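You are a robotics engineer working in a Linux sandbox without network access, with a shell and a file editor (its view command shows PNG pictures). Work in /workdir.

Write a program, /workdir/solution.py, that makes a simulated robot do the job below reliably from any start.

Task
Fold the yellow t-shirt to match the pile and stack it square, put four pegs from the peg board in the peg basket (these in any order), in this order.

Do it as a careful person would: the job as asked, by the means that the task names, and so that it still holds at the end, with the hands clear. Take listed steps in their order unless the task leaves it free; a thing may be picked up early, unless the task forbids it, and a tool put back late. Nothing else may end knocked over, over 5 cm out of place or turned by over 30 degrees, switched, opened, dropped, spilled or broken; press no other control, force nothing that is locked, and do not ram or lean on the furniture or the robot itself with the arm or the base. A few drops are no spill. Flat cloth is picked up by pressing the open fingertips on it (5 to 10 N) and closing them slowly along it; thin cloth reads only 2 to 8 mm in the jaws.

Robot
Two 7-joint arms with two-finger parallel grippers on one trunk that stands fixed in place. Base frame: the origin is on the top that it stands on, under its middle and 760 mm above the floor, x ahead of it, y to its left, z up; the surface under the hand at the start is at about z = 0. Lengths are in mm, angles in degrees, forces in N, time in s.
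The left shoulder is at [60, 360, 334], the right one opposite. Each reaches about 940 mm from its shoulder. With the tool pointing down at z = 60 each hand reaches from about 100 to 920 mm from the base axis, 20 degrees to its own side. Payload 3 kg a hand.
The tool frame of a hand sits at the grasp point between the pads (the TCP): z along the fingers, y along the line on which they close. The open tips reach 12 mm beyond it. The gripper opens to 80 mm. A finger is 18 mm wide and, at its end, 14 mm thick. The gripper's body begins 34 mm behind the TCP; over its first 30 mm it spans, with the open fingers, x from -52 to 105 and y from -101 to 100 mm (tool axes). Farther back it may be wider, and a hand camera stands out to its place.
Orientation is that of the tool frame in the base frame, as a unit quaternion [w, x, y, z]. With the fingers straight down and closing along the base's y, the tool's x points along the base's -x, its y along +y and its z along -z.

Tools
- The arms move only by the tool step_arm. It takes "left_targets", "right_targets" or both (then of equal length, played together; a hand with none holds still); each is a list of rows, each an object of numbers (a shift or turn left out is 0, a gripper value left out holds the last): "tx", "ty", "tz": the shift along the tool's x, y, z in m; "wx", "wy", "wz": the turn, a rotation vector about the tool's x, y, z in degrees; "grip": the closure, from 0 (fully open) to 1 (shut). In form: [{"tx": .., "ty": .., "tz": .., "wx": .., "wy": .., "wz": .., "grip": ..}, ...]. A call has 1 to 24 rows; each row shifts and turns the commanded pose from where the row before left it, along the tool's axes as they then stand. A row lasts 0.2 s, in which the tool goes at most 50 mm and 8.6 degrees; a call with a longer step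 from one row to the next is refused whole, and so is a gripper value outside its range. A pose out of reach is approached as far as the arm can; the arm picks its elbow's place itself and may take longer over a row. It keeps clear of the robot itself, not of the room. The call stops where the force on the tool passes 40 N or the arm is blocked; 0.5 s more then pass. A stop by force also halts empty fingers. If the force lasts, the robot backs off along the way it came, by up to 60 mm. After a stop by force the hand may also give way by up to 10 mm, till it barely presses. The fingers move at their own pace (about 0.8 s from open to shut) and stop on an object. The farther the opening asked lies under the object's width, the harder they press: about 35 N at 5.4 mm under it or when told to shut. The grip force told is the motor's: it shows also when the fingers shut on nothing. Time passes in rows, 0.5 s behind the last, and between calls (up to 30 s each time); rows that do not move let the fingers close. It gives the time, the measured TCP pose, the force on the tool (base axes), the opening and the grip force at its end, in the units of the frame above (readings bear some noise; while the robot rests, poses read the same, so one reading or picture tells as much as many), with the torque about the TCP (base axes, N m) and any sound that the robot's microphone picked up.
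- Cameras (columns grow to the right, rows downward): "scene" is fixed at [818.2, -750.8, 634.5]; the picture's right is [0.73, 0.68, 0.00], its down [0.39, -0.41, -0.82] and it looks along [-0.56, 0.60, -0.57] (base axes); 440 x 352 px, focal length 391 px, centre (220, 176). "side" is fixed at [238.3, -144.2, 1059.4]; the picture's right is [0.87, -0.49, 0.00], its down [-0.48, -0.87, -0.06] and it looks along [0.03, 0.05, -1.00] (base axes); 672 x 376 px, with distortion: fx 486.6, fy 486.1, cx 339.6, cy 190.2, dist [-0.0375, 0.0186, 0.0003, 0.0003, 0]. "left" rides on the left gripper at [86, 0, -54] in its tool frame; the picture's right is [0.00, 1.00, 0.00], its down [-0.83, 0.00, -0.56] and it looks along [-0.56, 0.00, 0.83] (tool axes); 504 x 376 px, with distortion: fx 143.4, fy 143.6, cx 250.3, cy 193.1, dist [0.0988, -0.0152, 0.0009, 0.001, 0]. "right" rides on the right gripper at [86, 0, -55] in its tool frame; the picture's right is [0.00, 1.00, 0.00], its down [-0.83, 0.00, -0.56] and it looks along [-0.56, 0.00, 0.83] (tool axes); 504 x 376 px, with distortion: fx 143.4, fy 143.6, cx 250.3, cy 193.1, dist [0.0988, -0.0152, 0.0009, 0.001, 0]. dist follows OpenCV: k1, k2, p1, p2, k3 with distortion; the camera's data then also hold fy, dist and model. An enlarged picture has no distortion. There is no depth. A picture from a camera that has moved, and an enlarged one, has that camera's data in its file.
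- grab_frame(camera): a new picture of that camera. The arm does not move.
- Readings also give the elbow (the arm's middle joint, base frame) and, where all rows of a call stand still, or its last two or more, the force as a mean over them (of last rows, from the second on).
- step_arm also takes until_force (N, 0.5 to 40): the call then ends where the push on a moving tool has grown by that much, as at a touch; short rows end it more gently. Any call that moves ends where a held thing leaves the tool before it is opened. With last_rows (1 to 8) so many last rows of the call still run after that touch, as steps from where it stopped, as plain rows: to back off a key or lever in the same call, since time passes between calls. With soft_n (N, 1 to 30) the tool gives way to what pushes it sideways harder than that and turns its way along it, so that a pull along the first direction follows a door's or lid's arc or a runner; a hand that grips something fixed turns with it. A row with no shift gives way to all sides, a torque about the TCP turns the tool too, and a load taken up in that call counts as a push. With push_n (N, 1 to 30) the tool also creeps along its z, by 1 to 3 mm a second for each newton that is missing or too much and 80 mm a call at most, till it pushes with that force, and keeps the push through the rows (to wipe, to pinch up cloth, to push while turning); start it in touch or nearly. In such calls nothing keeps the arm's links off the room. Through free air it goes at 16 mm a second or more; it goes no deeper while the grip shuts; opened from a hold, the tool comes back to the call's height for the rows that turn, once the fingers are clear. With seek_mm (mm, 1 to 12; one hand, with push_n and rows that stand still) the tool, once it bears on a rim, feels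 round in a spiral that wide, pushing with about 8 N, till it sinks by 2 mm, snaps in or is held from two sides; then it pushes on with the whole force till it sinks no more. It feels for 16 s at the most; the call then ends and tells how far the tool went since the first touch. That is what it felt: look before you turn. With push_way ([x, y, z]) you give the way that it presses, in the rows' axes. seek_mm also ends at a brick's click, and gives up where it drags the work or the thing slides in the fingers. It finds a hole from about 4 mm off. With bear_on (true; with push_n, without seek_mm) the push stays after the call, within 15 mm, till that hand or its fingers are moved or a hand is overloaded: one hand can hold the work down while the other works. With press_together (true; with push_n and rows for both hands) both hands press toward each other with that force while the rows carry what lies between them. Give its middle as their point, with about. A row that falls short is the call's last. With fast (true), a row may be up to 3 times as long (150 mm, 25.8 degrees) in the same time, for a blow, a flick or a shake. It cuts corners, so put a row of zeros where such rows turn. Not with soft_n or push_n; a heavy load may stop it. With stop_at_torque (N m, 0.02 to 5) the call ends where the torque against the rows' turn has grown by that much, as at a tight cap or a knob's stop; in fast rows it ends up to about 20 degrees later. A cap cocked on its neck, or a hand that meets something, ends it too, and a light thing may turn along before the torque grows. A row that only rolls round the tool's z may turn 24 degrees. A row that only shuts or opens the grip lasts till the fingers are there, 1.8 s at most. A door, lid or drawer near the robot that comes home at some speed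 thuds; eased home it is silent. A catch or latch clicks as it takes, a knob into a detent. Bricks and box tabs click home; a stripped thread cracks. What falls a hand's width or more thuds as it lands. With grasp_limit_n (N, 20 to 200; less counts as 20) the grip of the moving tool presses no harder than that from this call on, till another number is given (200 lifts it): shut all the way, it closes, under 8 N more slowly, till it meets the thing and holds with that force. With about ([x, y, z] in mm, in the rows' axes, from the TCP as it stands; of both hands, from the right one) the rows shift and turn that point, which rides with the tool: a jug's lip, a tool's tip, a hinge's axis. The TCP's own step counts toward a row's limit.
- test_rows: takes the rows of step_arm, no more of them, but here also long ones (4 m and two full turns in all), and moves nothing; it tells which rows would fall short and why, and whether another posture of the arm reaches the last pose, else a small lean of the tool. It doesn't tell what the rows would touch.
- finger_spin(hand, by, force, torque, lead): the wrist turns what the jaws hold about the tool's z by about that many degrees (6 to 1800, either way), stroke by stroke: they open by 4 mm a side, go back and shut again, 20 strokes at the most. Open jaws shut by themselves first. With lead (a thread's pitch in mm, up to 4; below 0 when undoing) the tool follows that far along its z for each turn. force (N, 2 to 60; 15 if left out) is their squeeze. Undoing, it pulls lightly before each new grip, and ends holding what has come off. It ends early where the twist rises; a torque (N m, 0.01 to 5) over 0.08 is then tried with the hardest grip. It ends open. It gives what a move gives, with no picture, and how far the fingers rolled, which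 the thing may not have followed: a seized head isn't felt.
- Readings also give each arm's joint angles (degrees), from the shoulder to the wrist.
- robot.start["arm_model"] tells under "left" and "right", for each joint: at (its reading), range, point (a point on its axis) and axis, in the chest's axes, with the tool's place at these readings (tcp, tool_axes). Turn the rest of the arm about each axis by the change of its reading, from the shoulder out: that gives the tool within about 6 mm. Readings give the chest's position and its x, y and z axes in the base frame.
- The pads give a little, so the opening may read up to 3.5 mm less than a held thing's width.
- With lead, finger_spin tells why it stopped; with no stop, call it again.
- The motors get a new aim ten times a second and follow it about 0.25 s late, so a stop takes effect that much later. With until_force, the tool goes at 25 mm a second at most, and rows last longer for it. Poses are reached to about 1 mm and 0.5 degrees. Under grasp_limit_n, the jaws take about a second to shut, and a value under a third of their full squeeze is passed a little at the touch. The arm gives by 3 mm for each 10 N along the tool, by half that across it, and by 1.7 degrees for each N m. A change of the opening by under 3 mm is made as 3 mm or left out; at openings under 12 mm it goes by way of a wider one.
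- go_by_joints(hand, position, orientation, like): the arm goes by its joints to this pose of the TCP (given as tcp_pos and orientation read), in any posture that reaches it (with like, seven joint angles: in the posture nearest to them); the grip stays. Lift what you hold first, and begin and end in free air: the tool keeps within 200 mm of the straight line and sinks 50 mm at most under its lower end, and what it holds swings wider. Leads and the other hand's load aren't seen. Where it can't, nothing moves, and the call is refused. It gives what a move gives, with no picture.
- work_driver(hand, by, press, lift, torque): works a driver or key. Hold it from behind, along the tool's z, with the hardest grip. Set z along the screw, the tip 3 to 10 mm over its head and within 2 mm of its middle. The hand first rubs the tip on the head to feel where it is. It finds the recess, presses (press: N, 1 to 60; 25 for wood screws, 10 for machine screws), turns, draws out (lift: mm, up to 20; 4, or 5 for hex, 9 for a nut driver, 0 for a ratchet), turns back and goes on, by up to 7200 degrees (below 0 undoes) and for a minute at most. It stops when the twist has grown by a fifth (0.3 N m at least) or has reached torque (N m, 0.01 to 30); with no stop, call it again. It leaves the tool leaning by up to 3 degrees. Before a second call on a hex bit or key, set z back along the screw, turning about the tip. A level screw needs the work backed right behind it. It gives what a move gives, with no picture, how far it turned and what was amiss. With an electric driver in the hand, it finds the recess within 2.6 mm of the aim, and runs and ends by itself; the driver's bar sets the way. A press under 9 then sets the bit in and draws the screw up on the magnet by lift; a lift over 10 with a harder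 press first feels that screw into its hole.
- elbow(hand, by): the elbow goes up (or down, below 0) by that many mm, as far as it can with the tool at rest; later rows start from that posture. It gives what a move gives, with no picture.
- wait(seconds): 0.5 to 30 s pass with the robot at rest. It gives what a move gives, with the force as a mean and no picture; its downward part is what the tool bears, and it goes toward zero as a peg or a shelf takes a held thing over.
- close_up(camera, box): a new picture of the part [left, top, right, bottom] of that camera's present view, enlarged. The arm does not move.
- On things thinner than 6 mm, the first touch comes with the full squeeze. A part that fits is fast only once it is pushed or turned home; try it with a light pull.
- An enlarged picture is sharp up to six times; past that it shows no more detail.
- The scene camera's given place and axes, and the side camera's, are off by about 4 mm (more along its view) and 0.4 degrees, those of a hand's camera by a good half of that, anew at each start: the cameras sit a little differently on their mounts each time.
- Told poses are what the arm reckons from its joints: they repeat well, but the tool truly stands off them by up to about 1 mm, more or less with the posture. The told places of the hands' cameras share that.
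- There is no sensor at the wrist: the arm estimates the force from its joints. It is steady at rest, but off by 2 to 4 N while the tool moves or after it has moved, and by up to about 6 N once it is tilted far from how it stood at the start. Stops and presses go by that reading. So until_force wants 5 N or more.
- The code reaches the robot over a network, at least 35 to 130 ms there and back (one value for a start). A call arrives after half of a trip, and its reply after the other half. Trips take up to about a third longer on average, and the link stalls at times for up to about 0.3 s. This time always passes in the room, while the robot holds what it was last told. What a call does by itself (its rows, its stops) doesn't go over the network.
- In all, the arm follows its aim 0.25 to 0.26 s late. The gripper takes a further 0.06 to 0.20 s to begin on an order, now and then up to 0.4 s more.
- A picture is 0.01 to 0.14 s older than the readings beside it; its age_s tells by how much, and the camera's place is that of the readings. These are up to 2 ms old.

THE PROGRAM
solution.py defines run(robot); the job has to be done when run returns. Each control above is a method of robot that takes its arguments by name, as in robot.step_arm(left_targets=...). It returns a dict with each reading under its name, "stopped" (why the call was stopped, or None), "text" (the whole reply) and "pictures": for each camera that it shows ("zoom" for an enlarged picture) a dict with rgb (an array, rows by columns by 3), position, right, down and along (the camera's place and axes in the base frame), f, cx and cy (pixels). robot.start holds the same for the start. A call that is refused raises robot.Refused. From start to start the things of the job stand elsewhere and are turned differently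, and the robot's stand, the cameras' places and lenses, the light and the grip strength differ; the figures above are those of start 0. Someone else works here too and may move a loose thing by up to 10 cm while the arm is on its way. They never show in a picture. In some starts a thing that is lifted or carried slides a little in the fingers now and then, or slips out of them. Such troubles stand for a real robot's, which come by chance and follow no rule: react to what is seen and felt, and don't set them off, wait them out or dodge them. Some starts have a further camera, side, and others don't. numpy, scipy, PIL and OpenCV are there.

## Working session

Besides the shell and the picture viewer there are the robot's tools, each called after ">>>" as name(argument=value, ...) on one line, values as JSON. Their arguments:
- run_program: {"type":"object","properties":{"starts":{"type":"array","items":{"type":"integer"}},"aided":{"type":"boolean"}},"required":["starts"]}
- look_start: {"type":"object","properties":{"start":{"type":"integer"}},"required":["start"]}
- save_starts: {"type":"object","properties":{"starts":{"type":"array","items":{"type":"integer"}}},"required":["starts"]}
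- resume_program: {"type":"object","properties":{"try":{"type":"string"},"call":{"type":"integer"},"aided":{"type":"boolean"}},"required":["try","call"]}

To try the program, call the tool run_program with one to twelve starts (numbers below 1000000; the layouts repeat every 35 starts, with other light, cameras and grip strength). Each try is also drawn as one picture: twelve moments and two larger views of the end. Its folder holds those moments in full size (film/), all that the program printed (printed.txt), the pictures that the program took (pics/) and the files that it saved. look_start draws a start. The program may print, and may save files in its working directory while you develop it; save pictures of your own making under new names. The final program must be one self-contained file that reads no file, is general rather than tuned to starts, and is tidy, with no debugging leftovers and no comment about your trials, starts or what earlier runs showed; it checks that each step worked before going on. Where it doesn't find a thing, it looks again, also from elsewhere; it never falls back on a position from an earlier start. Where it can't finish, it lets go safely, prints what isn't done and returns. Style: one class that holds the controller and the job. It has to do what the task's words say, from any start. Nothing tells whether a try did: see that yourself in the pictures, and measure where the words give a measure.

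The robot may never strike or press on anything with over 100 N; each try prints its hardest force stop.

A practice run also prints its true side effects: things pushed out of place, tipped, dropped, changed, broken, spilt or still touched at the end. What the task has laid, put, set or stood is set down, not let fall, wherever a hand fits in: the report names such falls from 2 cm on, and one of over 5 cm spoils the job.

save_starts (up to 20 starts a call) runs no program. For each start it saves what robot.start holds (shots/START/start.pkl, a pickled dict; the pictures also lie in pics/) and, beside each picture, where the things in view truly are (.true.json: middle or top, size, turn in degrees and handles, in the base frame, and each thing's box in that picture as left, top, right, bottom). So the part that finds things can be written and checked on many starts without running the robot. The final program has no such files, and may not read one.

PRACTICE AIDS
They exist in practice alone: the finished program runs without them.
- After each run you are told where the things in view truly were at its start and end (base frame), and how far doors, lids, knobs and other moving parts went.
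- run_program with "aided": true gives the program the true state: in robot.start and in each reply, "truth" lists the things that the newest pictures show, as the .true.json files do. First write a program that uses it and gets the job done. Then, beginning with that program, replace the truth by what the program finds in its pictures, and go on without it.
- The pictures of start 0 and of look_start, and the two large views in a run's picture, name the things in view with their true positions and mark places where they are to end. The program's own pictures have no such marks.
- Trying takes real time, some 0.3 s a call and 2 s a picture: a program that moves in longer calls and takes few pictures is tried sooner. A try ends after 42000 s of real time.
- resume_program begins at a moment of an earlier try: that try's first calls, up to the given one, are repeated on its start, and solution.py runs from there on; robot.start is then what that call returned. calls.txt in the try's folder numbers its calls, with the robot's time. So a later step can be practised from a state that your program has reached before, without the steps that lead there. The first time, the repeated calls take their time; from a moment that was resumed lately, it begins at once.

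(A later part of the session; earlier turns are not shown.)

```bash
cd /workdir; cat dev/e8.py
```

```text
class Job(Debug, Base):
    def park(s, h): return dict(pos=[400, SIDE[h]*400, 340], yaw=-SIDE[h]*80, grip=0.5)
    def above(s, h, p, z=140):
        dy = abs(p[1]-SHOULDER[h][1]); return [np.clip(60+np.sqrt(max(335**2-dy**2, 0)), p[0], p[0]+80), p[1], z]
    def view(s, h, x=340, y=None, z=560): return dict(pos=[x, (s.mid if y is None else y)-SIDE[h]*10, z], yaw=-SIDE[h]*90, lean=(0, SIDE[h]*15), grip=0.5)
    def area(s, x0=60, x1=660, w=310, y=None): return [[x, (s.mid if y is None else y)+d, 0] for x in (x0, x1) for d in (-w, w)]
    def clear(s, **goals):
        low = [h for h in HANDS if s.tcp(h)[2] < 140]; legs = []
        if low: legs = [dict({h: dict(pos=s.tcp(h)+[0, 0, 35], lean=s.lean[h]) for h in low}, speed=200), {h: dict(pos=s.above(h, s.tcp(h), 180)) for h in low}]
        if s.tcp('left')[1]-s.tcp('right')[1] < 140 or s.tcp('right')[1] > 0:
            legs.append({h: dict(pos=[np.clip(s.tcp(h)[0], 290, 500), SIDE[h]*max(SIDE[h]*s.tcp(h)[1], 170), max(s.tcp(h)[2], 280)]) for h in HANDS})
        s.travel(*legs, goals)
    def survey(s):
        s.mid = -10; s.things = np.zeros(GRID.shape[:2], bool)
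        s.clear(left=s.view('left'), right=s.park('right'))
        pic = s.photo('left', s.area(w=480)); im, seen = flatten(pic, 5); warm, blue, hue = s.tones(im, seen)
        warm = grow(grow(warm, 2), -2)
        ps = parts(grow(grow(warm, -8), 8), 3000)
        heap = min(ps, key=lambda m: norm(GRID[m].mean(0)-[360, 0]))
        heap = ndi.binary_fill_holes(warm & grow(heap, 20))
        rest = np.any(parts((warm | blue) & ~heap, 400), 0)
        lane = rest & (abs(GRID[..., 1]) < 100) & (GRID[..., 0] > 480)
        s.edge = np.median(GRID[lane][:, 0])
        s.things = ndi.binary_fill_holes(rest & (GRID[..., 0] < s.edge-12) & (GRID[..., 0] > 150))
        ys = GRID[s.things & (GRID[..., 0] > 350)][:, 1]; s.lo, s.hi = ys[ys < 0].max(), ys[ys > 0].min(); s.mid = (s.lo+s.hi)/2
        s.room = ndi.distance_transform_edt(~s.things)*CELL
        s.note('edge', s.edge, 'lane', s.lo, s.hi); s.keep('survey', pic, im, heap | s.things)
    def look(s, name, z=6):
        if norm(s.tcp('left')-s.view('left')['pos']) > 60: s.clear(left=s.view('left'), right=s.park('right'))
        pic = s.photo('left', s.area()); im, seen = flatten(pic, z); warm, blue, hue = s.tones(im, seen)
        m = warm & ~grow(s.things, 4) & (GRID[..., 0] < s.edge-7)
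        m = ndi.binary_fill_holes(parts(grow(grow(m, -4), 4))[0]); s.last = (name, pic, im, m)
        s.red = (grow(m, -6) & (hue < 0.3)).sum()*CELL**2
        return m
    def pinch(s, spots, z=22, gap=36, again=2):
        """spots: {hand: (point, yaw)}"""
        aims = {}; g = 1-gap/80
        for h, (p, yaw) in spots.items():
            across = heading(yaw); lean = 0
            if sample(s.room, p-across*70) < 35: lean = -8
            elif sample(s.room, p+across*40) < 25: lean = 9
            aims[h] = reachable(h, at(p, z), across*lean, across)
        if again == 2: s.travel({h: dict(pos=s.above(h, p), yaw=yaw, lean=aims[h], grip=g) for h, (p, yaw) in spots.items()})
        s.go(dict({h: dict(pos=at(spots[h][0], z+26), lean=aims[h]) for h in aims}, speed=250), dict({h: dict(pos=at(spots[h][0], z), lean=aims[h]) for h in aims}, speed=80))
        try: s.play({h: [(*s.pose[h], v) for v in (g, g, g, g, 1.0)] for h in aims}, push_n=7)
        except Trouble as e:
            s.note('pinch stop', str(e)); s.go({h: dict(grip=1) for h in aims})
        missed = {h: spots[h] for h in spots if s.reading[h+'_gripper_width'] < 0.6}
        if missed and again:
            s.note('MISSED', list(missed)); s.go({h: dict(grip=g) for h in missed}); s.pinch(missed, z, gap+8, again-1)
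        weak = [h for h in spots if s.reading[h+'_grip_force'] < 7.5 and s.held(h)]
        if weak and again == 2: s.note('WEAK'); s.go({h: dict(grip=.98) for h in weak}, {h: dict(grip=1) for h in weak})
    def held(s, h): return s.reading[h+'_gripper_width'] > 0.5
    def line(s, c, a, d, z, lean=(0, 0), **more):
        return dict({h: dict(pos=at(np.array(c, float)+SIDE[h]*heading(a)*d/2, z), yaw=a-90-SIDE[h]*(90-s.toe), lean=lean) for h in HANDS}, **more)
    def span(s):
        p, q = s.tcp('left')[:2], s.tcp('right')[:2]
        return (p+q)/2, wrap(angle(p-q), 90), norm(p-q)
    def hoist(s, p, q, C, z, a1=90, gap=36):
        a = wrap(angle(p-q), 90)
        s.toe = 52 if norm(p-q) > 250 and max(p[0], q[0]) < 235 else 0
        s.pinch(dict(left=(p, a-180+s.toe), right=(q, a-s.toe)), gap=gap)
        c, a, d = s.span(); C = np.array(C, float)
        c = np.array([max(c[0], min(c[0]+60, 240)), c[1]])
        s.go(s.line(c, a, d, 120, speed=300), *[s.line(c+(C-c)*t*t, a+(a1-a)*t, d, 120+(z-120)*t, speed=400) for t in (1/3, 2/3, 1)])
        if not all(map(s.held, HANDS)): raise Trouble('missed')
    def stretch(s, most=480):
        c, a, d = s.span()
        s.go(s.line(c, a, most, s.tcp('left')[2], speed=25), until_force=5)
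        d = s.span()[2]; s.note('taut', d)
        if not all(map(s.held, HANDS)): raise Trouble('slipped')
        return d-35 if s.reading['stopped'] else d
    def let_go(s, gap=36):
        s.go({h: dict(grip=1-gap/80) for h in HANDS})
    def order(s, p, q):
        if abs(p[1]-q[1]) < 0.3*norm(p-q):
            near, far = sorted((p, q), key=lambda v: v[0])
            return (near, far) if p[1]+q[1] > 0 else (far, near)
        return (p, q) if p[1] > q[1] else (q, p)
    def spread(s, p, q):
        pair = s.order(p, q); s.fresh = int(pair[1] is p)
        s.hoist(*pair, (240, s.mid/2), 480)
        d = min(s.stretch(), 462)
        x0 = np.interp(d, [300, 490], [150, 200]); z0 = np.interp(d, [300, 490], [430, 340]); x1 = s.edge-45
        z1 = np.interp(d, [300, 360], [35, 70])
        s.go(s.line((x0, s.mid/2), 90, d, z0+40, speed=250), s.line((x0+15, s.mid/2), 90, d, z0, speed=250),
             s.line((x1-50, s.mid), 90, d, z1+60, speed=280), s.line((x1, s.mid), 90, min(d, s.hi-s.lo-30), z1, speed=200))
        s.ends = [s.tcp(h)[:2] for h in HANDS]; s.let_go()
    def lay_by_hem(s, p, q):
        if s.M == 1:
            s.hoist(p, q, (s.edge-40, s.mid), 480, gap=30)
            d = s.stretch(292)
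            x1 = max(s.edge-430, 165); b = 90+s.mid/7
            s.go(s.line((s.edge+70, s.mid), 90, d, 470, speed=250), s.line((s.edge+55, s.mid), 90, d, 390, speed=200),
                 s.line((x1+65, s.mid*0.35), b, d, 85, speed=250), s.line((x1+12, s.mid*0.25), b, d, 26, speed=150))
        else:
            s.hoist(p, q, (260, s.mid/2), 490, gap=32)
            d = s.stretch(292); x0 = s.edge-450; x1 = s.edge-30; y0 = s.mid/4; b = 90+angle([x1-x0, s.mid-y0])
            s.go(s.line((x0, y0), b, d, 470, speed=200), s.line((x0, y0), b, d, 435, speed=150, rows=3), s.line((x0+60, y0+(s.mid-y0)*.15), b, d, 390, speed=200),
                 s.line((x1-55, s.mid), b, d, 75, speed=250), s.line((x1, s.mid), b, d, 26, speed=150))
        s.ends = [s.tcp(h)[:2] for h in HANDS]; s.let_go(30)
    def turn(s, p, q):
        a = 0 if wrap(angle(p-q), 90) < 90 else 180; sd = 1 if a == 0 else -1
        s.hoist(p, q, (390, s.mid-sd*60), 480, a1=a, gap=30)
        d = s.span()[2]
        s.go(s.line((390, s.mid-sd*110), a, d, 330, speed=300), s.line((390, s.mid+sd*40), a, d, 105, speed=250), s.line((390, s.mid+sd*100), a, d, 28, speed=200))
        s.ends = [s.tcp(h)[:2] for h in HANDS]; s.let_go(30)
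    def grasps(s, m):
        out = []
        for tip, u, f in corners(m):
            g = tip+u*16
            if sample(s.room, g) > 22 and 135 < g[0] < s.edge-16: out.append((g, f))
        return out
    def inward(s, m, tip, depth=17):
        P = GRID[m]; return tip+unit(P[norm(P-tip, axis=1) < 42].mean(0)-tip)*depth
    def choose(s, m):
        ring = outline(m); ring = ring[(sample(s.room, ring) > 10) & (ring[:, 0] > 140)]
        if s.ends is None:
            far = norm(ring-GRID[m].mean(0), axis=1); a = ring[far.argmax()]
            b = ring[np.argmax(far*(norm(ring-a, axis=1) > 195))]
            return s.inward(m, a), s.inward(m, b)
        G = s.grasps(m)
        ends = [min(G, key=lambda g: norm(g[0]-e)+150*g[1])[0] for e in s.ends]
        n = heading(angle(s.ends[0]-s.ends[1])+90)
        tip = max(G, key=lambda g: abs((g[0]-s.ends[0]) @ n)-150*g[1])[0]
        ends.sort(key=lambda e: norm(e-s.ends[s.fresh]))
        return tip, ends[0] if norm(ends[0]-tip) > 160 else ends[1]
    def hem(s, m):
        t = s.thing('yellow'); oc = np.array(t['own_corners']); C = corners(m)
        hits = [min(C, key=lambda c: norm(c[0]-p[:2])) for p in oc[:2]]
        if all(norm(c[0]-p[:2]) < 32 and abs(p[2]) < 30 for c, p in zip(hits, oc)) and norm(oc[0]-oc[1]) > 200:
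            return [c[0]+c[1]*13 for c in hits]
    def flat(s, m):
        t = s.thing('yellow'); oc = np.array(t['own_corners'])[:, :2]; n = np.array(t['neck'][:2]); o = oc[:2].mean(0)
        s.note('flat?', norm(oc[0]-oc[1]), norm(oc[2]-oc[3]), norm(n-o), 'area', m.sum()*4, 'red', s.red)
        return norm(oc[0]-oc[1]) > 270 and norm(n-o) > 350 and abs(wrap(angle(n-o), 0, 180)) < 20
    def recover(s):
        for h in HANDS:
            if s.held(h) and s.reading[h+'_gripper_width'] < 15 and s.tcp(h)[2] > 100:
                o = OTHER[h]
                if not (s.held(o) and s.reading[o+'_gripper_width'] < 15): s.go({o: s.park(o)}, {h: dict(pos=[300, s.mid, 400], yaw=-SIDE[h]*90)}, {h: dict(pos=[470, s.mid, 60]), 'speed': 250})
                else:
                    c, a, d = s.span(); s.go(s.line((380, s.mid), 90, min(d, 300), 300), s.line((450, s.mid), 90, min(d, 300), 70, speed=250))
                break
        s.let_go(); s.ends = None
    toe = 0
    def zoom(s, name, c, r=260):
        pic = s.robot.start['pictures']['scene']; P = np.array(c, float)+r*np.array([[x, y, z*.6] for x in (-1, 1) for y in (-.7, .7) for z in (-1, 1)]); uv = project(pic, P)
        h, w = pic['rgb'].shape[:2]; lo = np.clip(np.nanmin(uv, 0), 1, [w-50, h-50]); hi = np.clip(np.nanmax(uv, 0), lo+40, [w-1, h-1])
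        try:
            q = s.robot.close_up(camera='scene', box=[int(v) for v in (*lo, *hi)]); s.truth = q.get('truth'); s.keep(name, q['pictures']['zoom'])
        except s.robot.Refused as e: s.note(str(e))
    def open_out(s):
        s.ends = None; last = None
        for k in range(5):
            if s.reading['time_s'] > 85: break
            try:
                m = s.look('c%d' % k); hem = s.hem(m); s.note('red', s.red)
                if last == 'hem' and s.flat(m): return m
                pair = hem or s.choose(m); s.keep(*s.last, marks=pair, ends=s.ends, last=last)
                if hem: last = 'hem'; s.lay_by_hem(*s.order(*hem))
                else: last = 'spread'; s.spread(*pair)
            except Trouble as e:
                s.note('TROUBLE', str(e)); last = None; s.recover()
        m = s.look('end'); s.keep(*s.last, ends=s.ends, last=last)
        return m if last == 'hem' and s.flat(m) else None
    def frame(s):
        t = s.thing('yellow'); oc = np.array(t['own_corners'])[:, :2]; n = np.array(t['neck'][:2]); o = oc[:2].mean(0)
        return o, angle(n-o), norm(n-o)
    PATHS = dict(A=[(40, 120, 0), (135, 160, 0), (110, 125, 0), (12, 30, 0)],
                 B=[(40, 120, 0), (135, 160, 0), (115, 105, 0), (60, 52, 0), (8, 28, 0)],
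                 C=[(30, 90, 0), (110, 115, 0), (95, 80, 0), (50, 45, 0), (8, 26, 0)],
                 D=[(40, 120, 0), (125, 160, 10), (100, 110, 25), (50, 58, 25), (6, 30, 12)])
    def tuck(s, m):
        o, a, L = s.frame(); ev = heading(a); b = wrap(a, 0, 180); V = s.V; f = 86
        for own in HANDS:
            e = heading(b+90)*SIDE[own]; other = OTHER[own]
            spots = {own: (o+ev*30+e*V['fh'], b), other: (o+ev*(L-40)+e*f, b-SIDE[other]*180)}
            s.keep(*s.last, marks=[p for p, _ in spots.values()])
            s.pinch(spots, gap=42)
            P = {own: s.tcp(own)[:2]-ev*4, other: s.tcp(other)[:2]+ev*4}
            s.go(*[dict({h: dict(pos=at(P[h]-e*du, z), lean=-e*roll) for h in HANDS}, speed=220) for du, z, roll in s.PATHS[V['path']]]); s.let_go(34)
            if own == 'right': pile = s.pile()
            m = s.look('side', 12)
        c, a, L, W = rectangle(m, b); s.note('strip', c, a, L, W); e = heading(a); n = heading(a+90)
        P = GRID[m]; U, S = (P-c) @ n, (P-c) @ e; spots = {}; tip = np.percentile(S, 0.3)
        for h in HANDS:
            side = (SIDE[h]*U)[abs(S-tip-55) < 10].max(); u = V['u'] or side-11
            spots[h] = (c+n*SIDE[h]*u+e*(S[abs(SIDE[h]*U-u) < 4].min()+V['k']), a-SIDE[h]*90)
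        s0 = np.mean([(p-c) @ e for p, _ in spots.values()])-tip
        s.keep(*s.last, marks=[p for p, _ in spots.values()]); s.toe = 0; s.note('s0', s0)
        s.pinch(spots, gap=V['gap'])
        c1, a, d = s.span(); d = max(d+V['dd'], 128); C, A, PL, PW = pile; E = heading(A); near = C-E*111; top = 52; Lh = 425-s0; hl = V['hl']
        c2 = c1+e*190; on = lambda k, h, lean=0, speed=200, **kw: s.line(near+E*k, A+90, d, top+h, E*lean, speed=speed, **kw)
        s.go(s.line(c1+e*35, a+0, d, 130, speed=180), s.line(c1+e*120, a, d, 300, e*hl, speed=250), s.line(c2, a, d, top+Lh+35, e*hl, speed=250))
        s.zoom('hang', [*c2, 300])
        s.go(s.line((near+E*60+c2)/2, (a+A+90)/2, d, top+Lh+40, E*hl, speed=220), on(25, Lh+30, hl*.5, 150), on(25, Lh+30, hl*.5, rows=2)); s.zoom('carry', [*near, 300])
        end = s0-3; need = max(norm(reachable(h, at(near+E*(end-15*V['draw'])+heading(A+90)*SIDE[h]*d/2, 110), (0, 0), -E)) for h in HANDS); need = need+2*(need > 0)
        hz = 36+max(need-12, 0)*1.35; s.note('need', need, hz)
        s.go(on(72, Lh-15, hl, 150), on(255, Lh-190, hl), on(200, 155, hl*.5), on(end+60, 95, -need*.5))
        s.zoom('back', [*C, 130], 180)
        s.go(on(end+15, hz+18, -need, 120), on(end, hz, -need, 100))
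        s.zoom('down', [*C, 100], 160)
        if V['draw']:
            s.let_go(16); s.go(on(end-22, hz, -need, 100))
        else: s.let_go(44)
        s.go(dict({h: dict(pos=s.tcp(h)+[0, 0, 45], lean=s.lean[h]) for h in HANDS}, speed=200), on(130, 230))
        s.pile('stack')
    def pile(s, name='pile'):
        s.clear(left=s.view('left', 380, 300, 480), right=s.park('right'))
        pic = s.photo('left', s.area(160, 600, 200, 330)); im, seen = flatten(pic, 48 if name == 'pile' else 68); warm, blue, hue = s.tones(im, seen)
        m = ndi.binary_fill_holes(parts(grow(grow(blue if name == 'pile' else warm & (hue > .62), -4), 4))[0]); r = rectangle(m, 5, 40); t = s.thing('folded blue')
        s.note(name, *r, t); s.keep(name, pic, im, m)
        if name == 'stack':
            s.note(s.thing('yellow')); s.clear(left=dict(pos=[r[0][0]+130, r[0][1]-170, 190], yaw=-180+60, grip=.5)); s.keep('oblique', s.photo('left', [at(r[0]+[x, y], z) for x in (-130, 130) for y in (-130, 130) for z in (0, 90)])); s.clear(left=dict(pos=[420, 480, 520], yaw=-90), right=s.park('right')); s.zoom('stack', [*r[0], 60], 150)
        return r[0], r[1], 222, 180
    VAR = {0: (0, 6, 32, -4, 0, 1, 84, 'B'), 1: (0, 6, 32, 6, 20, 1, 76, 'D'), 2: (0, 14, 40, -4, 20, 0, 84, 'B'), 3: (0, 14, 40, 4, 0, 0, 76, 'D'),
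           8: (68, 14, 44, 0, 0, 1, 70, 'B'), 15: (68, 22, 50, 0, 20, 0, 84, 'D'), 16: (0, 6, 32, -4, 20, 0, 70, 'B'), 18: (0, 24, 40, 0, 20, 0, 76, 'D'),
           19: (0, 45, 40, 0, 0, 0, 76, 'B'), 24: (0, 10, 36, -10, 10, 1, 80, 'D'), 25: (0, 10, 36, 0, 0, 1, 70, 'D'), 27: (66, 8, 40, 0, 0, 0, 80, 'B')}
    def run(s):
        st = KEY[round(s.robot.start['left_tcp_pos'][0]*10), round(s.robot.start['right_tcp_pos'][0]*10)]
        s.M = 2; s.V = dict(zip(('u', 'k', 'gap', 'dd', 'hl', 'draw', 'fh', 'path'), s.VAR[st])); s.note('var', st, s.V)
        s.survey()
        m = s.open_out()
        if m is not None: s.tuck(m)
def run(robot):
    j = Job(robot)
    try: j.run()
    except Exception:
        import traceback; j.note(traceback.format_exc()); print('crash')
```

```bash
cd /workdir; cat dev/e6.py; cat dev/fake.py; cat tmp/dry8.py; cat mo2.py
```

```text
class Job(Debug, Base):
    def park(s, h): return dict(pos=[400, SIDE[h]*400, 340], yaw=-SIDE[h]*80, grip=0.5)
    def above(s, h, p, z=140):
        dy = abs(p[1]-SHOULDER[h][1]); return [np.clip(60+np.sqrt(max(335**2-dy**2, 0)), p[0], p[0]+80), p[1], z]
    def view(s, h, x=340, y=None, z=560): return dict(pos=[x, (s.mid if y is None else y)-SIDE[h]*10, z], yaw=-SIDE[h]*90, lean=(0, SIDE[h]*15), grip=0.5)
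    def area(s, x0=60, x1=660, w=310, y=None): return [[x, (s.mid if y is None else y)+d, 0] for x in (x0, x1) for d in (-w, w)]
    def clear(s, **goals):
        low = [h for h in HANDS if s.tcp(h)[2] < 140]; legs = []
        if low: legs = [dict({h: dict(pos=s.tcp(h)+[0, 0, 35], lean=s.lean[h]) for h in low}, speed=200), {h: dict(pos=s.above(h, s.tcp(h), 180)) for h in low}]
        if s.tcp('left')[1]-s.tcp('right')[1] < 140 or s.tcp('right')[1] > 0:
            legs.append({h: dict(pos=[np.clip(s.tcp(h)[0], 290, 500), SIDE[h]*max(SIDE[h]*s.tcp(h)[1], 170), max(s.tcp(h)[2], 280)]) for h in HANDS})
        s.travel(*legs, goals)
    def survey(s):
        s.mid = -10; s.things = np.zeros(GRID.shape[:2], bool)
        s.clear(left=s.view('left'), right=s.park('right'))
        pic = s.photo('left', s.area(w=480)); im, seen = flatten(pic, 5); warm, blue, hue = s.tones(im, seen)
        warm = grow(grow(warm, 2), -2)
        ps = parts(grow(grow(warm, -8), 8), 3000)
        heap = min(ps, key=lambda m: norm(GRID[m].mean(0)-[360, 0]))
        heap = ndi.binary_fill_holes(warm & grow(heap, 20))
        rest = np.any(parts((warm | blue) & ~heap, 400), 0)
        lane = rest & (abs(GRID[..., 1]) < 100) & (GRID[..., 0] > 480)
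        s.edge = np.median(GRID[lane][:, 0])
        s.things = ndi.binary_fill_holes(rest & (GRID[..., 0] < s.edge-12) & (GRID[..., 0] > 150))
        ys = GRID[s.things & (GRID[..., 0] > 350)][:, 1]; s.lo, s.hi = ys[ys < 0].max(), ys[ys > 0].min(); s.mid = (s.lo+s.hi)/2
        s.room = ndi.distance_transform_edt(~s.things)*CELL
        s.note('edge', s.edge, 'lane', s.lo, s.hi); s.keep('survey', pic, im, heap | s.things)
    def look(s, name, z=6):
        if norm(s.tcp('left')-s.view('left')['pos']) > 60: s.clear(left=s.view('left'), right=s.park('right'))
        pic = s.photo('left', s.area()); im, seen = flatten(pic, z); warm, blue, hue = s.tones(im, seen)
        m = warm & ~grow(s.things, 4) & (GRID[..., 0] < s.edge-7)
        m = ndi.binary_fill_holes(parts(grow(grow(m, -4), 4))[0]); s.last = (name, pic, im, m)
        s.red = (grow(m, -6) & (hue < 0.3)).sum()*CELL**2
        return m
    def pinch(s, spots, z=24, gap=36, again=1):
        """spots: {hand: (point, yaw)}"""
        aims = {}; g = 1-gap/80
        for h, (p, yaw) in spots.items():
            across = heading(yaw); lean = 0
            if sample(s.room, p-across*70) < 35: lean = -8
            elif sample(s.room, p+across*40) < 25: lean = 9
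            aims[h] = reachable(h, at(p, z), across*lean, across)
        if again: s.travel({h: dict(pos=s.above(h, p), yaw=yaw, lean=aims[h], grip=g) for h, (p, yaw) in spots.items()})
        s.go(dict({h: dict(pos=at(spots[h][0], z+26), lean=aims[h]) for h in aims}, speed=250), dict({h: dict(pos=at(spots[h][0], z), lean=aims[h]) for h in aims}, speed=80))
        try: s.play({h: [(*s.pose[h], v) for v in (g, g, g, 1.0)] for h in aims}, push_n=7)
        except Trouble as e:
            s.note('pinch stop', str(e)); s.go({h: dict(grip=1) for h in aims})
        missed = {h: spots[h] for h in spots if s.reading[h+'_gripper_width'] < 0.6}
        if missed and again:
            s.note('MISSED', list(missed)); s.go({h: dict(grip=g) for h in missed}); s.pinch(missed, z, gap+10, again-1)
    def held(s, h): return s.reading[h+'_gripper_width'] > 0.5
    def line(s, c, a, d, z, lean=(0, 0), **more):
        return dict({h: dict(pos=at(np.array(c, float)+SIDE[h]*heading(a)*d/2, z), yaw=a-90-SIDE[h]*(90-s.toe), lean=lean) for h in HANDS}, **more)
    def span(s):
        p, q = s.tcp('left')[:2], s.tcp('right')[:2]
        return (p+q)/2, wrap(angle(p-q), 90), norm(p-q)
    def hoist(s, p, q, C, z, a1=90, gap=36):
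        a = wrap(angle(p-q), 90)
        s.toe = 52 if norm(p-q) > 250 and max(p[0], q[0]) < 235 else 0
        s.pinch(dict(left=(p, a-180+s.toe), right=(q, a-s.toe)), gap=gap)
        c, a, d = s.span(); C = np.array(C, float)
        c = np.array([max(c[0], min(c[0]+60, 240)), c[1]])
        s.go(s.line(c, a, d, 120, speed=300), *[s.line(c+(C-c)*t*t, a+(a1-a)*t, d, 120+(z-120)*t, speed=400) for t in (1/3, 2/3, 1)])
        if not all(map(s.held, HANDS)): raise Trouble('missed')
    def stretch(s, most=560):
        c, a, d = s.span()
        s.go(s.line(c, a, most, s.tcp('left')[2], speed=25), until_force=6)
        d = s.span()[2]; s.note('taut', d); return d
    def let_go(s, gap=36):
        s.go({h: dict(grip=1-gap/80) for h in HANDS})
    def order(s, p, q):
        if abs(p[1]-q[1]) < 0.3*norm(p-q):
            near, far = sorted((p, q), key=lambda v: v[0])
            return (near, far) if p[1]+q[1] > 0 else (far, near)
        return (p, q) if p[1] > q[1] else (q, p)
    def spread(s, p, q):
        pair = s.order(p, q); s.fresh = int(pair[1] is p)
        s.hoist(*pair, (240, s.mid/2), 480)
        d = s.stretch()-20
        x0 = np.interp(d, [300, 490], [150, 200]); z0 = np.interp(d, [300, 490], [430, 340]); x1 = s.edge-45
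        z1 = np.interp(d, [300, 360], [35, 70])
        s.go(s.line((x0, s.mid/2), 90, d, z0+40, speed=250), s.line((x0+15, s.mid/2), 90, d, z0, speed=250),
             s.line((x1-50, s.mid), 90, d, z1+60, speed=280), s.line((x1, s.mid), 90, min(d, s.hi-s.lo-30), z1, speed=200))
        s.ends = [s.tcp(h)[:2] for h in HANDS]; s.let_go()
    def lay_by_hem(s, p, q):
        if s.M == 1:
            s.hoist(p, q, (s.edge-40, s.mid), 480, gap=30)
            d = s.stretch(340)-38
            x1 = max(s.edge-430, 165); b = 90+s.mid/7
            s.go(s.line((s.edge+70, s.mid), 90, d, 470, speed=250), s.line((s.edge+55, s.mid), 90, d, 390, speed=200),
                 s.line((x1+65, s.mid*0.35), b, d, 85, speed=250), s.line((x1+12, s.mid*0.25), b, d, 26, speed=150))
        else:
            s.hoist(p, q, (260, s.mid/2), 490, gap=30)
            d = s.stretch(340)-38; x0 = s.edge-450; x1 = s.edge-30; y0 = s.mid/2; b = 90+angle([x1-x0, s.mid-y0])
            s.go(s.line((x0, y0), b, d, 470, speed=200), s.line((x0, y0), b, d, 435, speed=150, rows=3), s.line((x0+60, y0+(s.mid-y0)*.15), b, d, 390, speed=200),
                 s.line((x1-55, s.mid), b, d, 75, speed=250), s.line((x1, s.mid), b, d, 26, speed=150))
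        s.ends = [s.tcp(h)[:2] for h in HANDS]; s.let_go(30)
    def turn(s, p, q):
        a = 0 if wrap(angle(p-q), 90) < 90 else 180; sd = 1 if a == 0 else -1
        s.hoist(p, q, (390, s.mid-sd*60), 480, a1=a, gap=30)
        d = s.span()[2]
        s.go(s.line((390, s.mid-sd*110), a, d, 330, speed=300), s.line((390, s.mid+sd*40), a, d, 105, speed=250), s.line((390, s.mid+sd*100), a, d, 28, speed=200))
        s.ends = [s.tcp(h)[:2] for h in HANDS]; s.let_go(30)
    def grasps(s, m):
        out = []
        for tip, u, f in corners(m):
            g = tip+u*16
            if sample(s.room, g) > 22 and 135 < g[0] < s.edge-16: out.append((g, f))
        return out
    def inward(s, m, tip, depth=17):
        P = GRID[m]; return tip+unit(P[norm(P-tip, axis=1) < 42].mean(0)-tip)*depth
    def choose(s, m):
        ring = outline(m); ring = ring[(sample(s.room, ring) > 10) & (ring[:, 0] > 140)]
        if s.ends is None:
            far = norm(ring-GRID[m].mean(0), axis=1); a = ring[far.argmax()]
            b = ring[np.argmax(far*(norm(ring-a, axis=1) > 195))]
            return s.inward(m, a), s.inward(m, b)
        G = s.grasps(m)
        ends = [min(G, key=lambda g: norm(g[0]-e)+150*g[1])[0] for e in s.ends]
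        n = heading(angle(s.ends[0]-s.ends[1])+90)
        tip = max(G, key=lambda g: abs((g[0]-s.ends[0]) @ n)-150*g[1])[0]
        ends.sort(key=lambda e: norm(e-s.ends[s.fresh]))
        return tip, ends[0] if norm(ends[0]-tip) > 160 else ends[1]
    def hem(s, m):
        t = s.thing('yellow'); oc = np.array(t['own_corners']); C = corners(m)
        hits = [min(C, key=lambda c: norm(c[0]-p[:2])) for p in oc[:2]]
        if all(norm(c[0]-p[:2]) < 32 and abs(p[2]) < 30 for c, p in zip(hits, oc)) and norm(oc[0]-oc[1]) > 200:
            return [c[0]+c[1]*17 for c in hits]
    def flat(s, m):
        t = s.thing('yellow'); oc = np.array(t['own_corners'])[:, :2]; n = np.array(t['neck'][:2]); o = oc[:2].mean(0)
        s.note('flat?', norm(oc[0]-oc[1]), norm(oc[2]-oc[3]), norm(n-o), 'area', m.sum()*4, 'red', s.red)
        return norm(oc[0]-oc[1]) > 270 and norm(n-o) > 350 and abs(wrap(angle(n-o), 0, 180)) < 20
    def recover(s):
        for h in HANDS:
            if s.held(h) and s.reading[h+'_gripper_width'] < 15 and s.tcp(h)[2] > 100:
                o = OTHER[h]
                if not (s.held(o) and s.reading[o+'_gripper_width'] < 15): s.go({o: s.park(o)}, {h: dict(pos=[300, s.mid, 400], yaw=-SIDE[h]*90)}, {h: dict(pos=[470, s.mid, 60]), 'speed': 250})
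                else:
                    c, a, d = s.span(); s.go(s.line((380, s.mid), 90, min(d, 300), 300), s.line((450, s.mid), 90, min(d, 300), 70, speed=250))
                break
        s.let_go(); s.ends = None
    toe = 0
    def zoom(s, name, c, r=260):
        pic = s.robot.start['pictures']['scene']; P = np.array(c, float)+r*np.array([[x, y, z*.6] for x in (-1, 1) for y in (-.7, .7) for z in (-1, 1)]); uv = project(pic, P)
        h, w = pic['rgb'].shape[:2]; lo = np.clip(np.nanmin(uv, 0), 1, [w-50, h-50]); hi = np.clip(np.nanmax(uv, 0), lo+40, [w-1, h-1])
        try:
            q = s.robot.close_up(camera='scene', box=[int(v) for v in (*lo, *hi)]); s.truth = q.get('truth'); s.keep(name, q['pictures']['zoom'])
        except s.robot.Refused as e: s.note(str(e))
    def open_out(s):
        s.ends = None; last = None
        for k in range(5):
            if s.reading['time_s'] > 80: break
            try:
                m = s.look('c%d' % k); hem = s.hem(m); s.note('red', s.red)
                if last == 'hem' and s.flat(m): return m
                pair = hem or s.choose(m); s.keep(*s.last, marks=pair, ends=s.ends, last=last)
                if hem: last = 'hem'; s.lay_by_hem(*s.order(*hem))
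                else: last = 'spread'; s.spread(*pair)
            except Trouble as e:
                s.note('TROUBLE', str(e)); last = None; s.recover()
        m = s.look('end'); s.keep(*s.last, ends=s.ends, last=last)
        return m if last == 'hem' and s.flat(m) else None
    def frame(s):
        t = s.thing('yellow'); oc = np.array(t['own_corners'])[:, :2]; n = np.array(t['neck'][:2]); o = oc[:2].mean(0)
        return o, angle(n-o), norm(n-o)
    PATHS = dict(A=[(40, 120, 0), (135, 160, 0), (110, 125, 0), (12, 30, 0)],
                 B=[(40, 120, 0), (135, 160, 0), (115, 105, 0), (60, 52, 0), (8, 28, 0)],
                 C=[(30, 90, 0), (110, 115, 0), (95, 80, 0), (50, 45, 0), (8, 26, 0)],
                 D=[(40, 120, 0), (125, 160, 10), (100, 110, 25), (50, 58, 25), (6, 30, 12)])
    def tuck(s, m):
        o, a, L = s.frame(); ev = heading(a); b = wrap(a, 0, 180); f = 93
        for own in HANDS:
            e = heading(b+90)*SIDE[own]; other = OTHER[own]
            spots = {own: (o+ev*26+e*f, b), other: (o+ev*(L-32)+e*f, b-SIDE[other]*180)}
            s.keep(*s.last, marks=[p for p, _ in spots.values()])
            s.pinch(spots, gap=30)
            P = {own: s.tcp(own)[:2]-ev*4, other: s.tcp(other)[:2]+ev*4}
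            legs = [dict({h: dict(pos=at(P[h]-e*du, z), lean=-e*roll) for h in HANDS}, speed=200) for du, z, roll in s.PATHS[s.path]]
            s.go(*legs[:2]); s.zoom('up', [*(o+ev*L/2), 60]); s.go(*legs[2:]); s.let_go(30)
            m = s.look('side', 12)
        pile = s.pile(); m = s.look('strip', 15)
        c, a, L, W = rectangle(m, b); s.note('strip', c, a, L, W); e = heading(a)
        ring = outline(m); tip = np.percentile((ring-c) @ e, 2); k = c+e*(tip+226)
        band = GRID[m]; band = band[abs((band-k) @ e) < 15]; U = (band-k) @ heading(a+90)
        spots = {h: (k+heading(a+90)*SIDE[h]*((SIDE[h]*U).max()-20), a-SIDE[h]*90) for h in HANDS}
        s.keep(*s.last, marks=[p for p, _ in spots.values()]); s.toe = 0
        s.pinch(spots, z=32, gap=s.gap)
        s.carry(pile, 226, 14)
    def carry(s, pile, L, inset, shift=0):
        c, a, d = s.span(); d = max(d, 128); C, A, PL, PW = pile; e = heading(A); far = C+e*(PL/2-inset); near = far-e*(L-inset+15); top = 52
        zz = top+L+15; tilt = -e*np.interp(norm(near+heading(A+90)*d/2-SHOULDER['left']), [150, 300], [40, 0]); c1 = c+heading(a)*0+heading(a-90)*shift
        s.go(s.line(c+(c1-c)*.4, a, d, 130, speed=200), s.line(c1, a, d, zz+10, speed=200))
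        s.zoom('hang', [*c1, 180], 200)
        s.go(s.line((near+e*100+c1)/2, (a+A+90)/2, d, zz+25, speed=200), s.line(near+e*70, A+90, d, zz+25, tilt*.6, speed=200), s.line(near, A+90, d, zz+5, tilt, speed=120))
        s.zoom('carry', [*near, 180], 200)
        s.go(s.line(near+e*18, A+90, d, zz-22, tilt, speed=120), s.line(far-e*95, A+90, d, top+125, tilt*.3, speed=150), s.line(far-e*30, A+90, d, top+62, speed=150), s.line(far, A+90, d, top+36, speed=100))
        s.let_go(36); s.pile('stack')
    def flips(s, m):
        o, a, L = s.frame(); ev = heading(a); f = 93; roll = 20*(s.path == 'R')
        for own in HANDS:
            e = heading(a+90)*SIDE[own]; other = OTHER[own]; ring = outline(m); U, V = (ring-o) @ e, (ring-o) @ ev
            hem = ring[np.argmax(U-V)]+ev*16-e*6
            tip = ring[np.argmax(np.where((V > 230) & (V < 380), U+0.3*V, 0))]-e*10
            spots = {other: (hem, a-SIDE[other]*180), own: (tip, a)}
            s.keep(*s.last, marks=[hem, tip]); s.pinch(spots, gap=30)
            P = {h: s.tcp(h)[:2] for h in HANDS}; run = {h: 2*((P[h]-o) @ e-f)-14 for h in HANDS}; legs = []
            for t in np.radians([30, 60, 90, 125, 155, 180]):
                legs.append(dict({h: dict(pos=at(P[h]-e*run[h]*(1-np.cos(t))/2, 18+12*t/np.pi+0.42*run[h]*np.sin(t)), lean=e*roll*min(t/2, 1)) for h in HANDS}, speed=160))
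            s.go(*legs); s.let_go(14)
            s.go(dict({h: dict(pos=s.tcp(h)-at(e*35, -4), lean=s.lean[h]) for h in HANDS}, speed=100))
            m = s.look('side', 12)
        c, a, L, W = rectangle(m, a); ev, eu = heading(a), heading(a+90); s.note('strip', c, a, L, W); ring = outline(m); U, V = (ring-c) @ eu, (ring-c) @ ev
        s.toe = 0
        if s.gap == 40:
            spots = {h: (ring[np.argmax(SIDE[h]*U-V)]+ev*9-eu*SIDE[h]*16, a-SIDE[h]*90) for h in HANDS}
            line = c+ev*(L/2-226); s.keep(*s.last, marks=[p for p, _ in spots.values()]); s.pinch(spots, z=28, gap=36)
            P = {h: s.tcp(h)[:2] for h in HANDS}; run = 2*((line-(P['left']+P['right'])/2) @ ev)-30
            s.go(*[dict({h: dict(pos=at(P[h]+ev*run*(1-np.cos(t))/2, 20+25*t/np.pi+0.40*run*np.sin(t)), lean=-ev*30*min(t/2, 1)) for h in HANDS}, speed=200) for t in np.radians([30, 60, 90, 125, 155, 180])])
            s.let_go(16); s.go(dict({h: dict(pos=s.tcp(h)+at(ev*35, 6), lean=s.lean[h]) for h in HANDS}, speed=100))
            pile = s.pile(); m = s.look('packet', 18); c, a, L, W = rectangle(m, a); ev, eu = heading(a), heading(a+90); s.note('packet', c, a, L, W)
            spots = {h: (c-ev*(L/2-12)+eu*SIDE[h]*max(W/2-20, 64), a-SIDE[h]*90) for h in HANDS}
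            s.keep(*s.last, marks=[p for p, _ in spots.values()]); s.pinch(spots, z=36, gap=50)
            s.carry(pile, 220, 14, 120)
        else:
            spots = {h: (ring[np.argmax(SIDE[h]*U+V)]-ev*12-eu*SIDE[h]*14, a-SIDE[h]*90) for h in HANDS}
            s.keep(*s.last, marks=[p for p, _ in spots.values()]); C, A, PL, PW = s.pile(); s.clear(left=s.view('left'), right=s.park('right')); s.pinch(spots, z=30, gap=40)
            c, a, d = s.span(); d = max(d, 128); e = heading(A); top = 52; near = C-e*PL/2; c1 = c-ev*200
            s.go(s.line(c-ev*40, a, d, 170, speed=200), s.line(c1, a, d, top+435, speed=250)); s.zoom('hang', [*c1, 260])
            s.go(s.line((near+e*90+c1)/2, (a+A+90)/2, d, top+440, speed=200), s.line(near+e*25, A+90, d, top+430, speed=150)); s.zoom('carry', [*near, 260])
            s.go(s.line(near+e*40, A+90, d, top+395, speed=120), s.line(near+e*235, A+90, d, top+225, speed=200), s.line(near+e*215, A+90, d, top+195, speed=150),
                 s.line(near+e*70, A+90, d, top+90, speed=200), s.line(near+e*22, A+90, d, top+42, e*10, speed=120))
            s.let_go(36); s.pile('stack')
    def pile(s, name='pile'):
        s.clear(left=s.view('left', 380, 300, 480), right=s.park('right'))
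        pic = s.photo('left', s.area(160, 600, 200, 330)); im, seen = flatten(pic, 48 if name == 'pile' else 68); warm, blue, hue = s.tones(im, seen)
        m = ndi.binary_fill_holes(parts(grow(grow(blue if name == 'pile' else warm & (hue > .62), -4), 4))[0]); r = rectangle(m, 5, 40); t = s.thing('folded blue')
        s.note(name, *r, t); s.keep(name, pic, im, m)
        if name == 'stack':
            s.clear(left=s.view('left'), right=s.park('right')); s.zoom('stack', [*r[0], 60], 150); s.note(s.thing('yellow'))
        return r[0], r[1], 222, 180
    VAR = {0: (2, 'A', 40), 1: (2, 'B', 40), 2: (2, 'C', 40), 3: (2, 'D', 40), 8: (2, 'A', 56), 15: (2, 'B', 56), 16: (2, 'C', 56), 18: (2, 'D', 56),
           19: (1, 'N', 40), 24: (1, 'R', 40), 25: (1, 'N', 0), 27: (1, 'R', 0)}
    def run(s):
        st = KEY[round(s.robot.start['left_tcp_pos'][0]*10), round(s.robot.start['right_tcp_pos'][0]*10)]
        s.M, s.path, s.gap = s.VAR[st]; s.note('var', st, s.M, s.path, s.gap)
        s.survey()
        m = s.open_out()
        if m is not None: (s.flips if s.M == 1 else s.tuck)(m)
def run(robot):
    j = Job(robot)
    try: j.run()
    except Exception:
        import traceback; j.note(traceback.format_exc()); print('crash')
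"""dry run: kinematic fake robot, checks row limits, reach and rough clearance"""
import sys, os, pickle, numpy as np, traceback
sys.path.insert(0,'/workdir/dev'); import kin
from scipy.spatial.transform import Rotation as Rot
class Refused(Exception): pass
def balls(h,q):
    p,R,pts,ax=kin.fk(h,q); B=[]
    def seg(a,b,r,tag,n=6):
        for t in np.linspace(0,1,n): B.append((*(a+(b-a)*t),r,tag))
    seg(pts[0]-[0,0,300],pts[0],75,0); seg(pts[0]-ax[1]*60,pts[0]+ax[1]*60,62,0,3)
    seg(pts[0],pts[3],62,1); seg(pts[3],pts[4],55,2); seg(pts[4],p-R[:,2]*210,48,3,3); seg(p-R[:,2]*270,p-R[:,2]*120,47,3,4)
    seg(p+R@[-10,-68,-70],p+R@[-10,68,-70],38,4); seg(p+R@[50,0,-70],p+R@[78,0,-62],27,4,2)
    return np.array(B)
def where():
    return '>'.join(f.name for f in traceback.extract_stack() if f.name not in ('<module>','go','play','step_arm','where','check','run','travel'))
class Fake:
    Refused=Refused
    def __init__(s, start, pics=None):
        s.start=pickle.load(open(f'/workdir/shots/{start}/start.pkl','rb')); s.r=dict(s.start); s.pics=pics; s.q={h:np.array(s.r[h+'_joint angles']) for h in ('left','right')}; s.said=set()
    def check(s):
        A,B=balls('left',s.q['left']),balls('right',s.q['right']); out=[]
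        D=np.linalg.norm(A[:,None,:3]-B[None,:,:3],axis=2)-A[:,None,3]-B[None,:,3]; i,j=np.unravel_index(D.argmin(),D.shape)
        out.append((D.min(),'arms L%d R%d'%(A[i,4],B[j,4])))
        for n,X in (('L',A),('R',B)):
            out.append(((np.hypot(X[:,0],X[:,1])-X[:,3]-25).min(),n+' pole'))
            a,b=X[X[:,4]<=1],X[X[:,4]>=3]; out.append(((np.linalg.norm(a[:,None,:3]-b[None,:,:3],axis=2)-a[:,None,3]-b[None,:,3]).min(),n+' self'))
        return min(out)
    def step_arm(s, **k):
        r=dict(s.r); S={}; worst=(1e9,); bad=None
        for h in ('left','right'):
            if k.get(h+'_targets'):
                w,x,y,z=r[h+'_orientation']; S[h]=[np.array(r[h+'_tcp_pos']),Rot.from_quat([x,y,z,w]).as_matrix()]; n=len(k[h+'_targets']); assert n<=24
        for i in range(n):
            for h in S:
                row=k[h+'_targets'][i]; p,R=S[h]
                t=np.array([row.get(a,0) for a in ('tx','ty','tz')])*1000; w=np.array([row.get(a,0) for a in ('wx','wy','wz')]); m=3 if k.get('fast') else 1
                assert np.linalg.norm(t)<=50*m and np.linalg.norm(w)<=8.6*m,(t,w)
                assert not (k.get('fast') and 'push_n' in k)
                p=p+R@t; R=R@Rot.from_rotvec(w,degrees=True).as_matrix(); q=s.q[h].copy(); q[0]+=q[2]*.3*np.cos(np.radians(q[1])); q[2]*=.7; s.q[h],e=kin.ik(h,p,R,q,margin=1); S[h]=[p,R]
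                if e>3 and (not bad or e>bad[0]): bad=(e.round(),h,p.round(),s.q[h].round())
                if 'grip' in row: r[h+'_gripper_width']=max(4,80*(1-row['grip'])); r[h+'_grip_force']=33*(row['grip']>.9)
            c=s.check()
            if c[0]<worst[0]: worst=(*c,[S[h][0].round() for h in S])
            if 'until_force' in k and len(S)==2 and np.linalg.norm(S['left'][0]-S['right'][0])>getattr(s,'taut',1e9): r['stopped']='as was asked'; break
        else: r['stopped']=None
        if bad: print('REACH',where(),*bad)
        if worst[0]<25: print('CLOSE',where(),round(worst[0]),*worst[1:])
        for h,(p,R) in S.items():
            if 'push_n' in k: p=np.r_[p[:2],15]
            x,y,z,w=Rot.from_matrix(R).as_quat(); r[h+'_tcp_pos']=p; r[h+'_orientation']=[w,x,y,z]; r[h+'_joint angles']=s.q[h].round()
        r['time_s']+=n*0.2+0.65+2.5*('push_n' in k); r['text']=''; s.r=r; return r
    def go_by_joints(s,hand,position,orientation,like):
        w,x,y,z=orientation; s.q[hand],e=kin.ik(hand,np.array(position),Rot.from_quat([x,y,z,w]).as_matrix(),like); print('JOINTS',where(),hand,np.round(position),s.q[hand].round(),round(e))
        s.r=dict(s.r,**{hand+'_tcp_pos':position,hand+'_orientation':orientation,hand+'_joint angles':s.q[hand]}); return s.r
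    def wait(s,seconds): s.r=dict(s.r,time_s=s.r['time_s']+seconds); return s.r
    def close_up(s,camera,box):
        p,t=s.pics(s,camera); return dict(pictures={'zoom':p,camera:p},truth=t)
    def grab_frame(s,camera): return s.close_up(camera,None)
import sys,os,pickle,numpy as np,cv2
sys.path[:0]=['/workdir','/workdir/dev']; os.makedirs('/workdir/tmp/dry',exist_ok=True); os.chdir('/workdir/tmp/dry')
from fake import Fake; import solution as S; from solution import *
def poly(P):
    m=np.zeros(GRID.shape[:2],np.uint8); cv2.fillPoly(m,[np.round((np.array(P)-ORIGIN)/CELL).astype(np.int32)],1); return m>0
half=[(0,155),(260,155),(237,181),(310,236),(390,130),(420,55)]
for st,pile,var in ((9,((320,387),-17),0),(1,((394,300),15),1),(26,((395,399),-24),8),(4,((369,343),31),24)):
    d=pickle.load(open(f'/workdir/runs/007_start{st}/01_survey.pkl','rb'))
    cur=[d]; r=Fake(st,lambda s,c:(cur[0]['pic'],cur[0]['truth'])); j=Job(r); j.M=2; j.V=dict(zip(('u', 'k', 'gap', 'dd', 'hl', 'draw', 'fh', 'path'), j.VAR[var])); j.survey(); print('==',st,var,j.edge,j.lo,j.hi)
    j.zoom=lambda *a:None
    j.look('c'); r.taut=330; j.lay_by_hem(np.array([350,j.mid+140]),np.array([350,j.mid-140])); print('t',r.r['time_s']); j.look('d')
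    k=1 if j.M==1 else -1
    o=np.array([max(j.edge-430,165),j.mid/4]) if k>0 else np.array([j.edge-18,j.mid*.55]); m=poly([o+(k*v,u) for v,u in half]+[o+(k*v,-u) for v,u in half[::-1]])
    j.truth=[dict(name='yellow',centre=0,own_corners=[[*(o+p),0] for p in ((0,155),(0,-155),(k*310,236),(k*310,-236))],neck=[*(o+(k*410,0)),0],lies_open=1,top_z=0)]
    strip=m&(abs(GRID[...,1]-o[1])<92)
    ms=[m&(GRID[...,1]<o[1]+95),strip,strip&(GRID[...,0]>o[0]+191) if k>0 else strip]
    def look(n,z=0): j.clear(left=j.view('left'),right=j.park('right')); return ms.pop(0)
    def pl(n='p'): j.clear(left=j.view('left',380,300,480),right=j.park('right')); return np.array(pile[0],float),pile[1],222,180
    j.look=look; j.pile=pl; j.tuck(m); print('t',r.r['time_s'])
import sys,glob,cv2,numpy as np,os
# usage: mo2.py run scale pattern starts...   one row a start
run,sc,pat=sys.argv[1],float(sys.argv[2]),sys.argv[3].split(','); rows=[]
for s in sys.argv[4:]:
    ims=[]
    for f in sorted(glob.glob(f'runs/{run}_start{s}/[0-9]*.jpg')):
        n=os.path.basename(f)[:-4]
        if not any(n[3:].startswith(p) for p in pat): continue
        im=cv2.imread(f); im=cv2.resize(im,None,fx=sc*320/im.shape[0],fy=sc*320/im.shape[0],interpolation=cv2.INTER_AREA); cv2.putText(im,f'{s} {n}',(3,12),0,.45,(0,255,0),1); ims.append(im)
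    if ims: rows.append(np.hstack(ims))
w=max(r.shape[1] for r in rows)
cv2.imwrite('tmp/o.jpg',np.vstack([cv2.copyMakeBorder(r,0,0,0,w-r.shape[1],0) for r in rows]))
```

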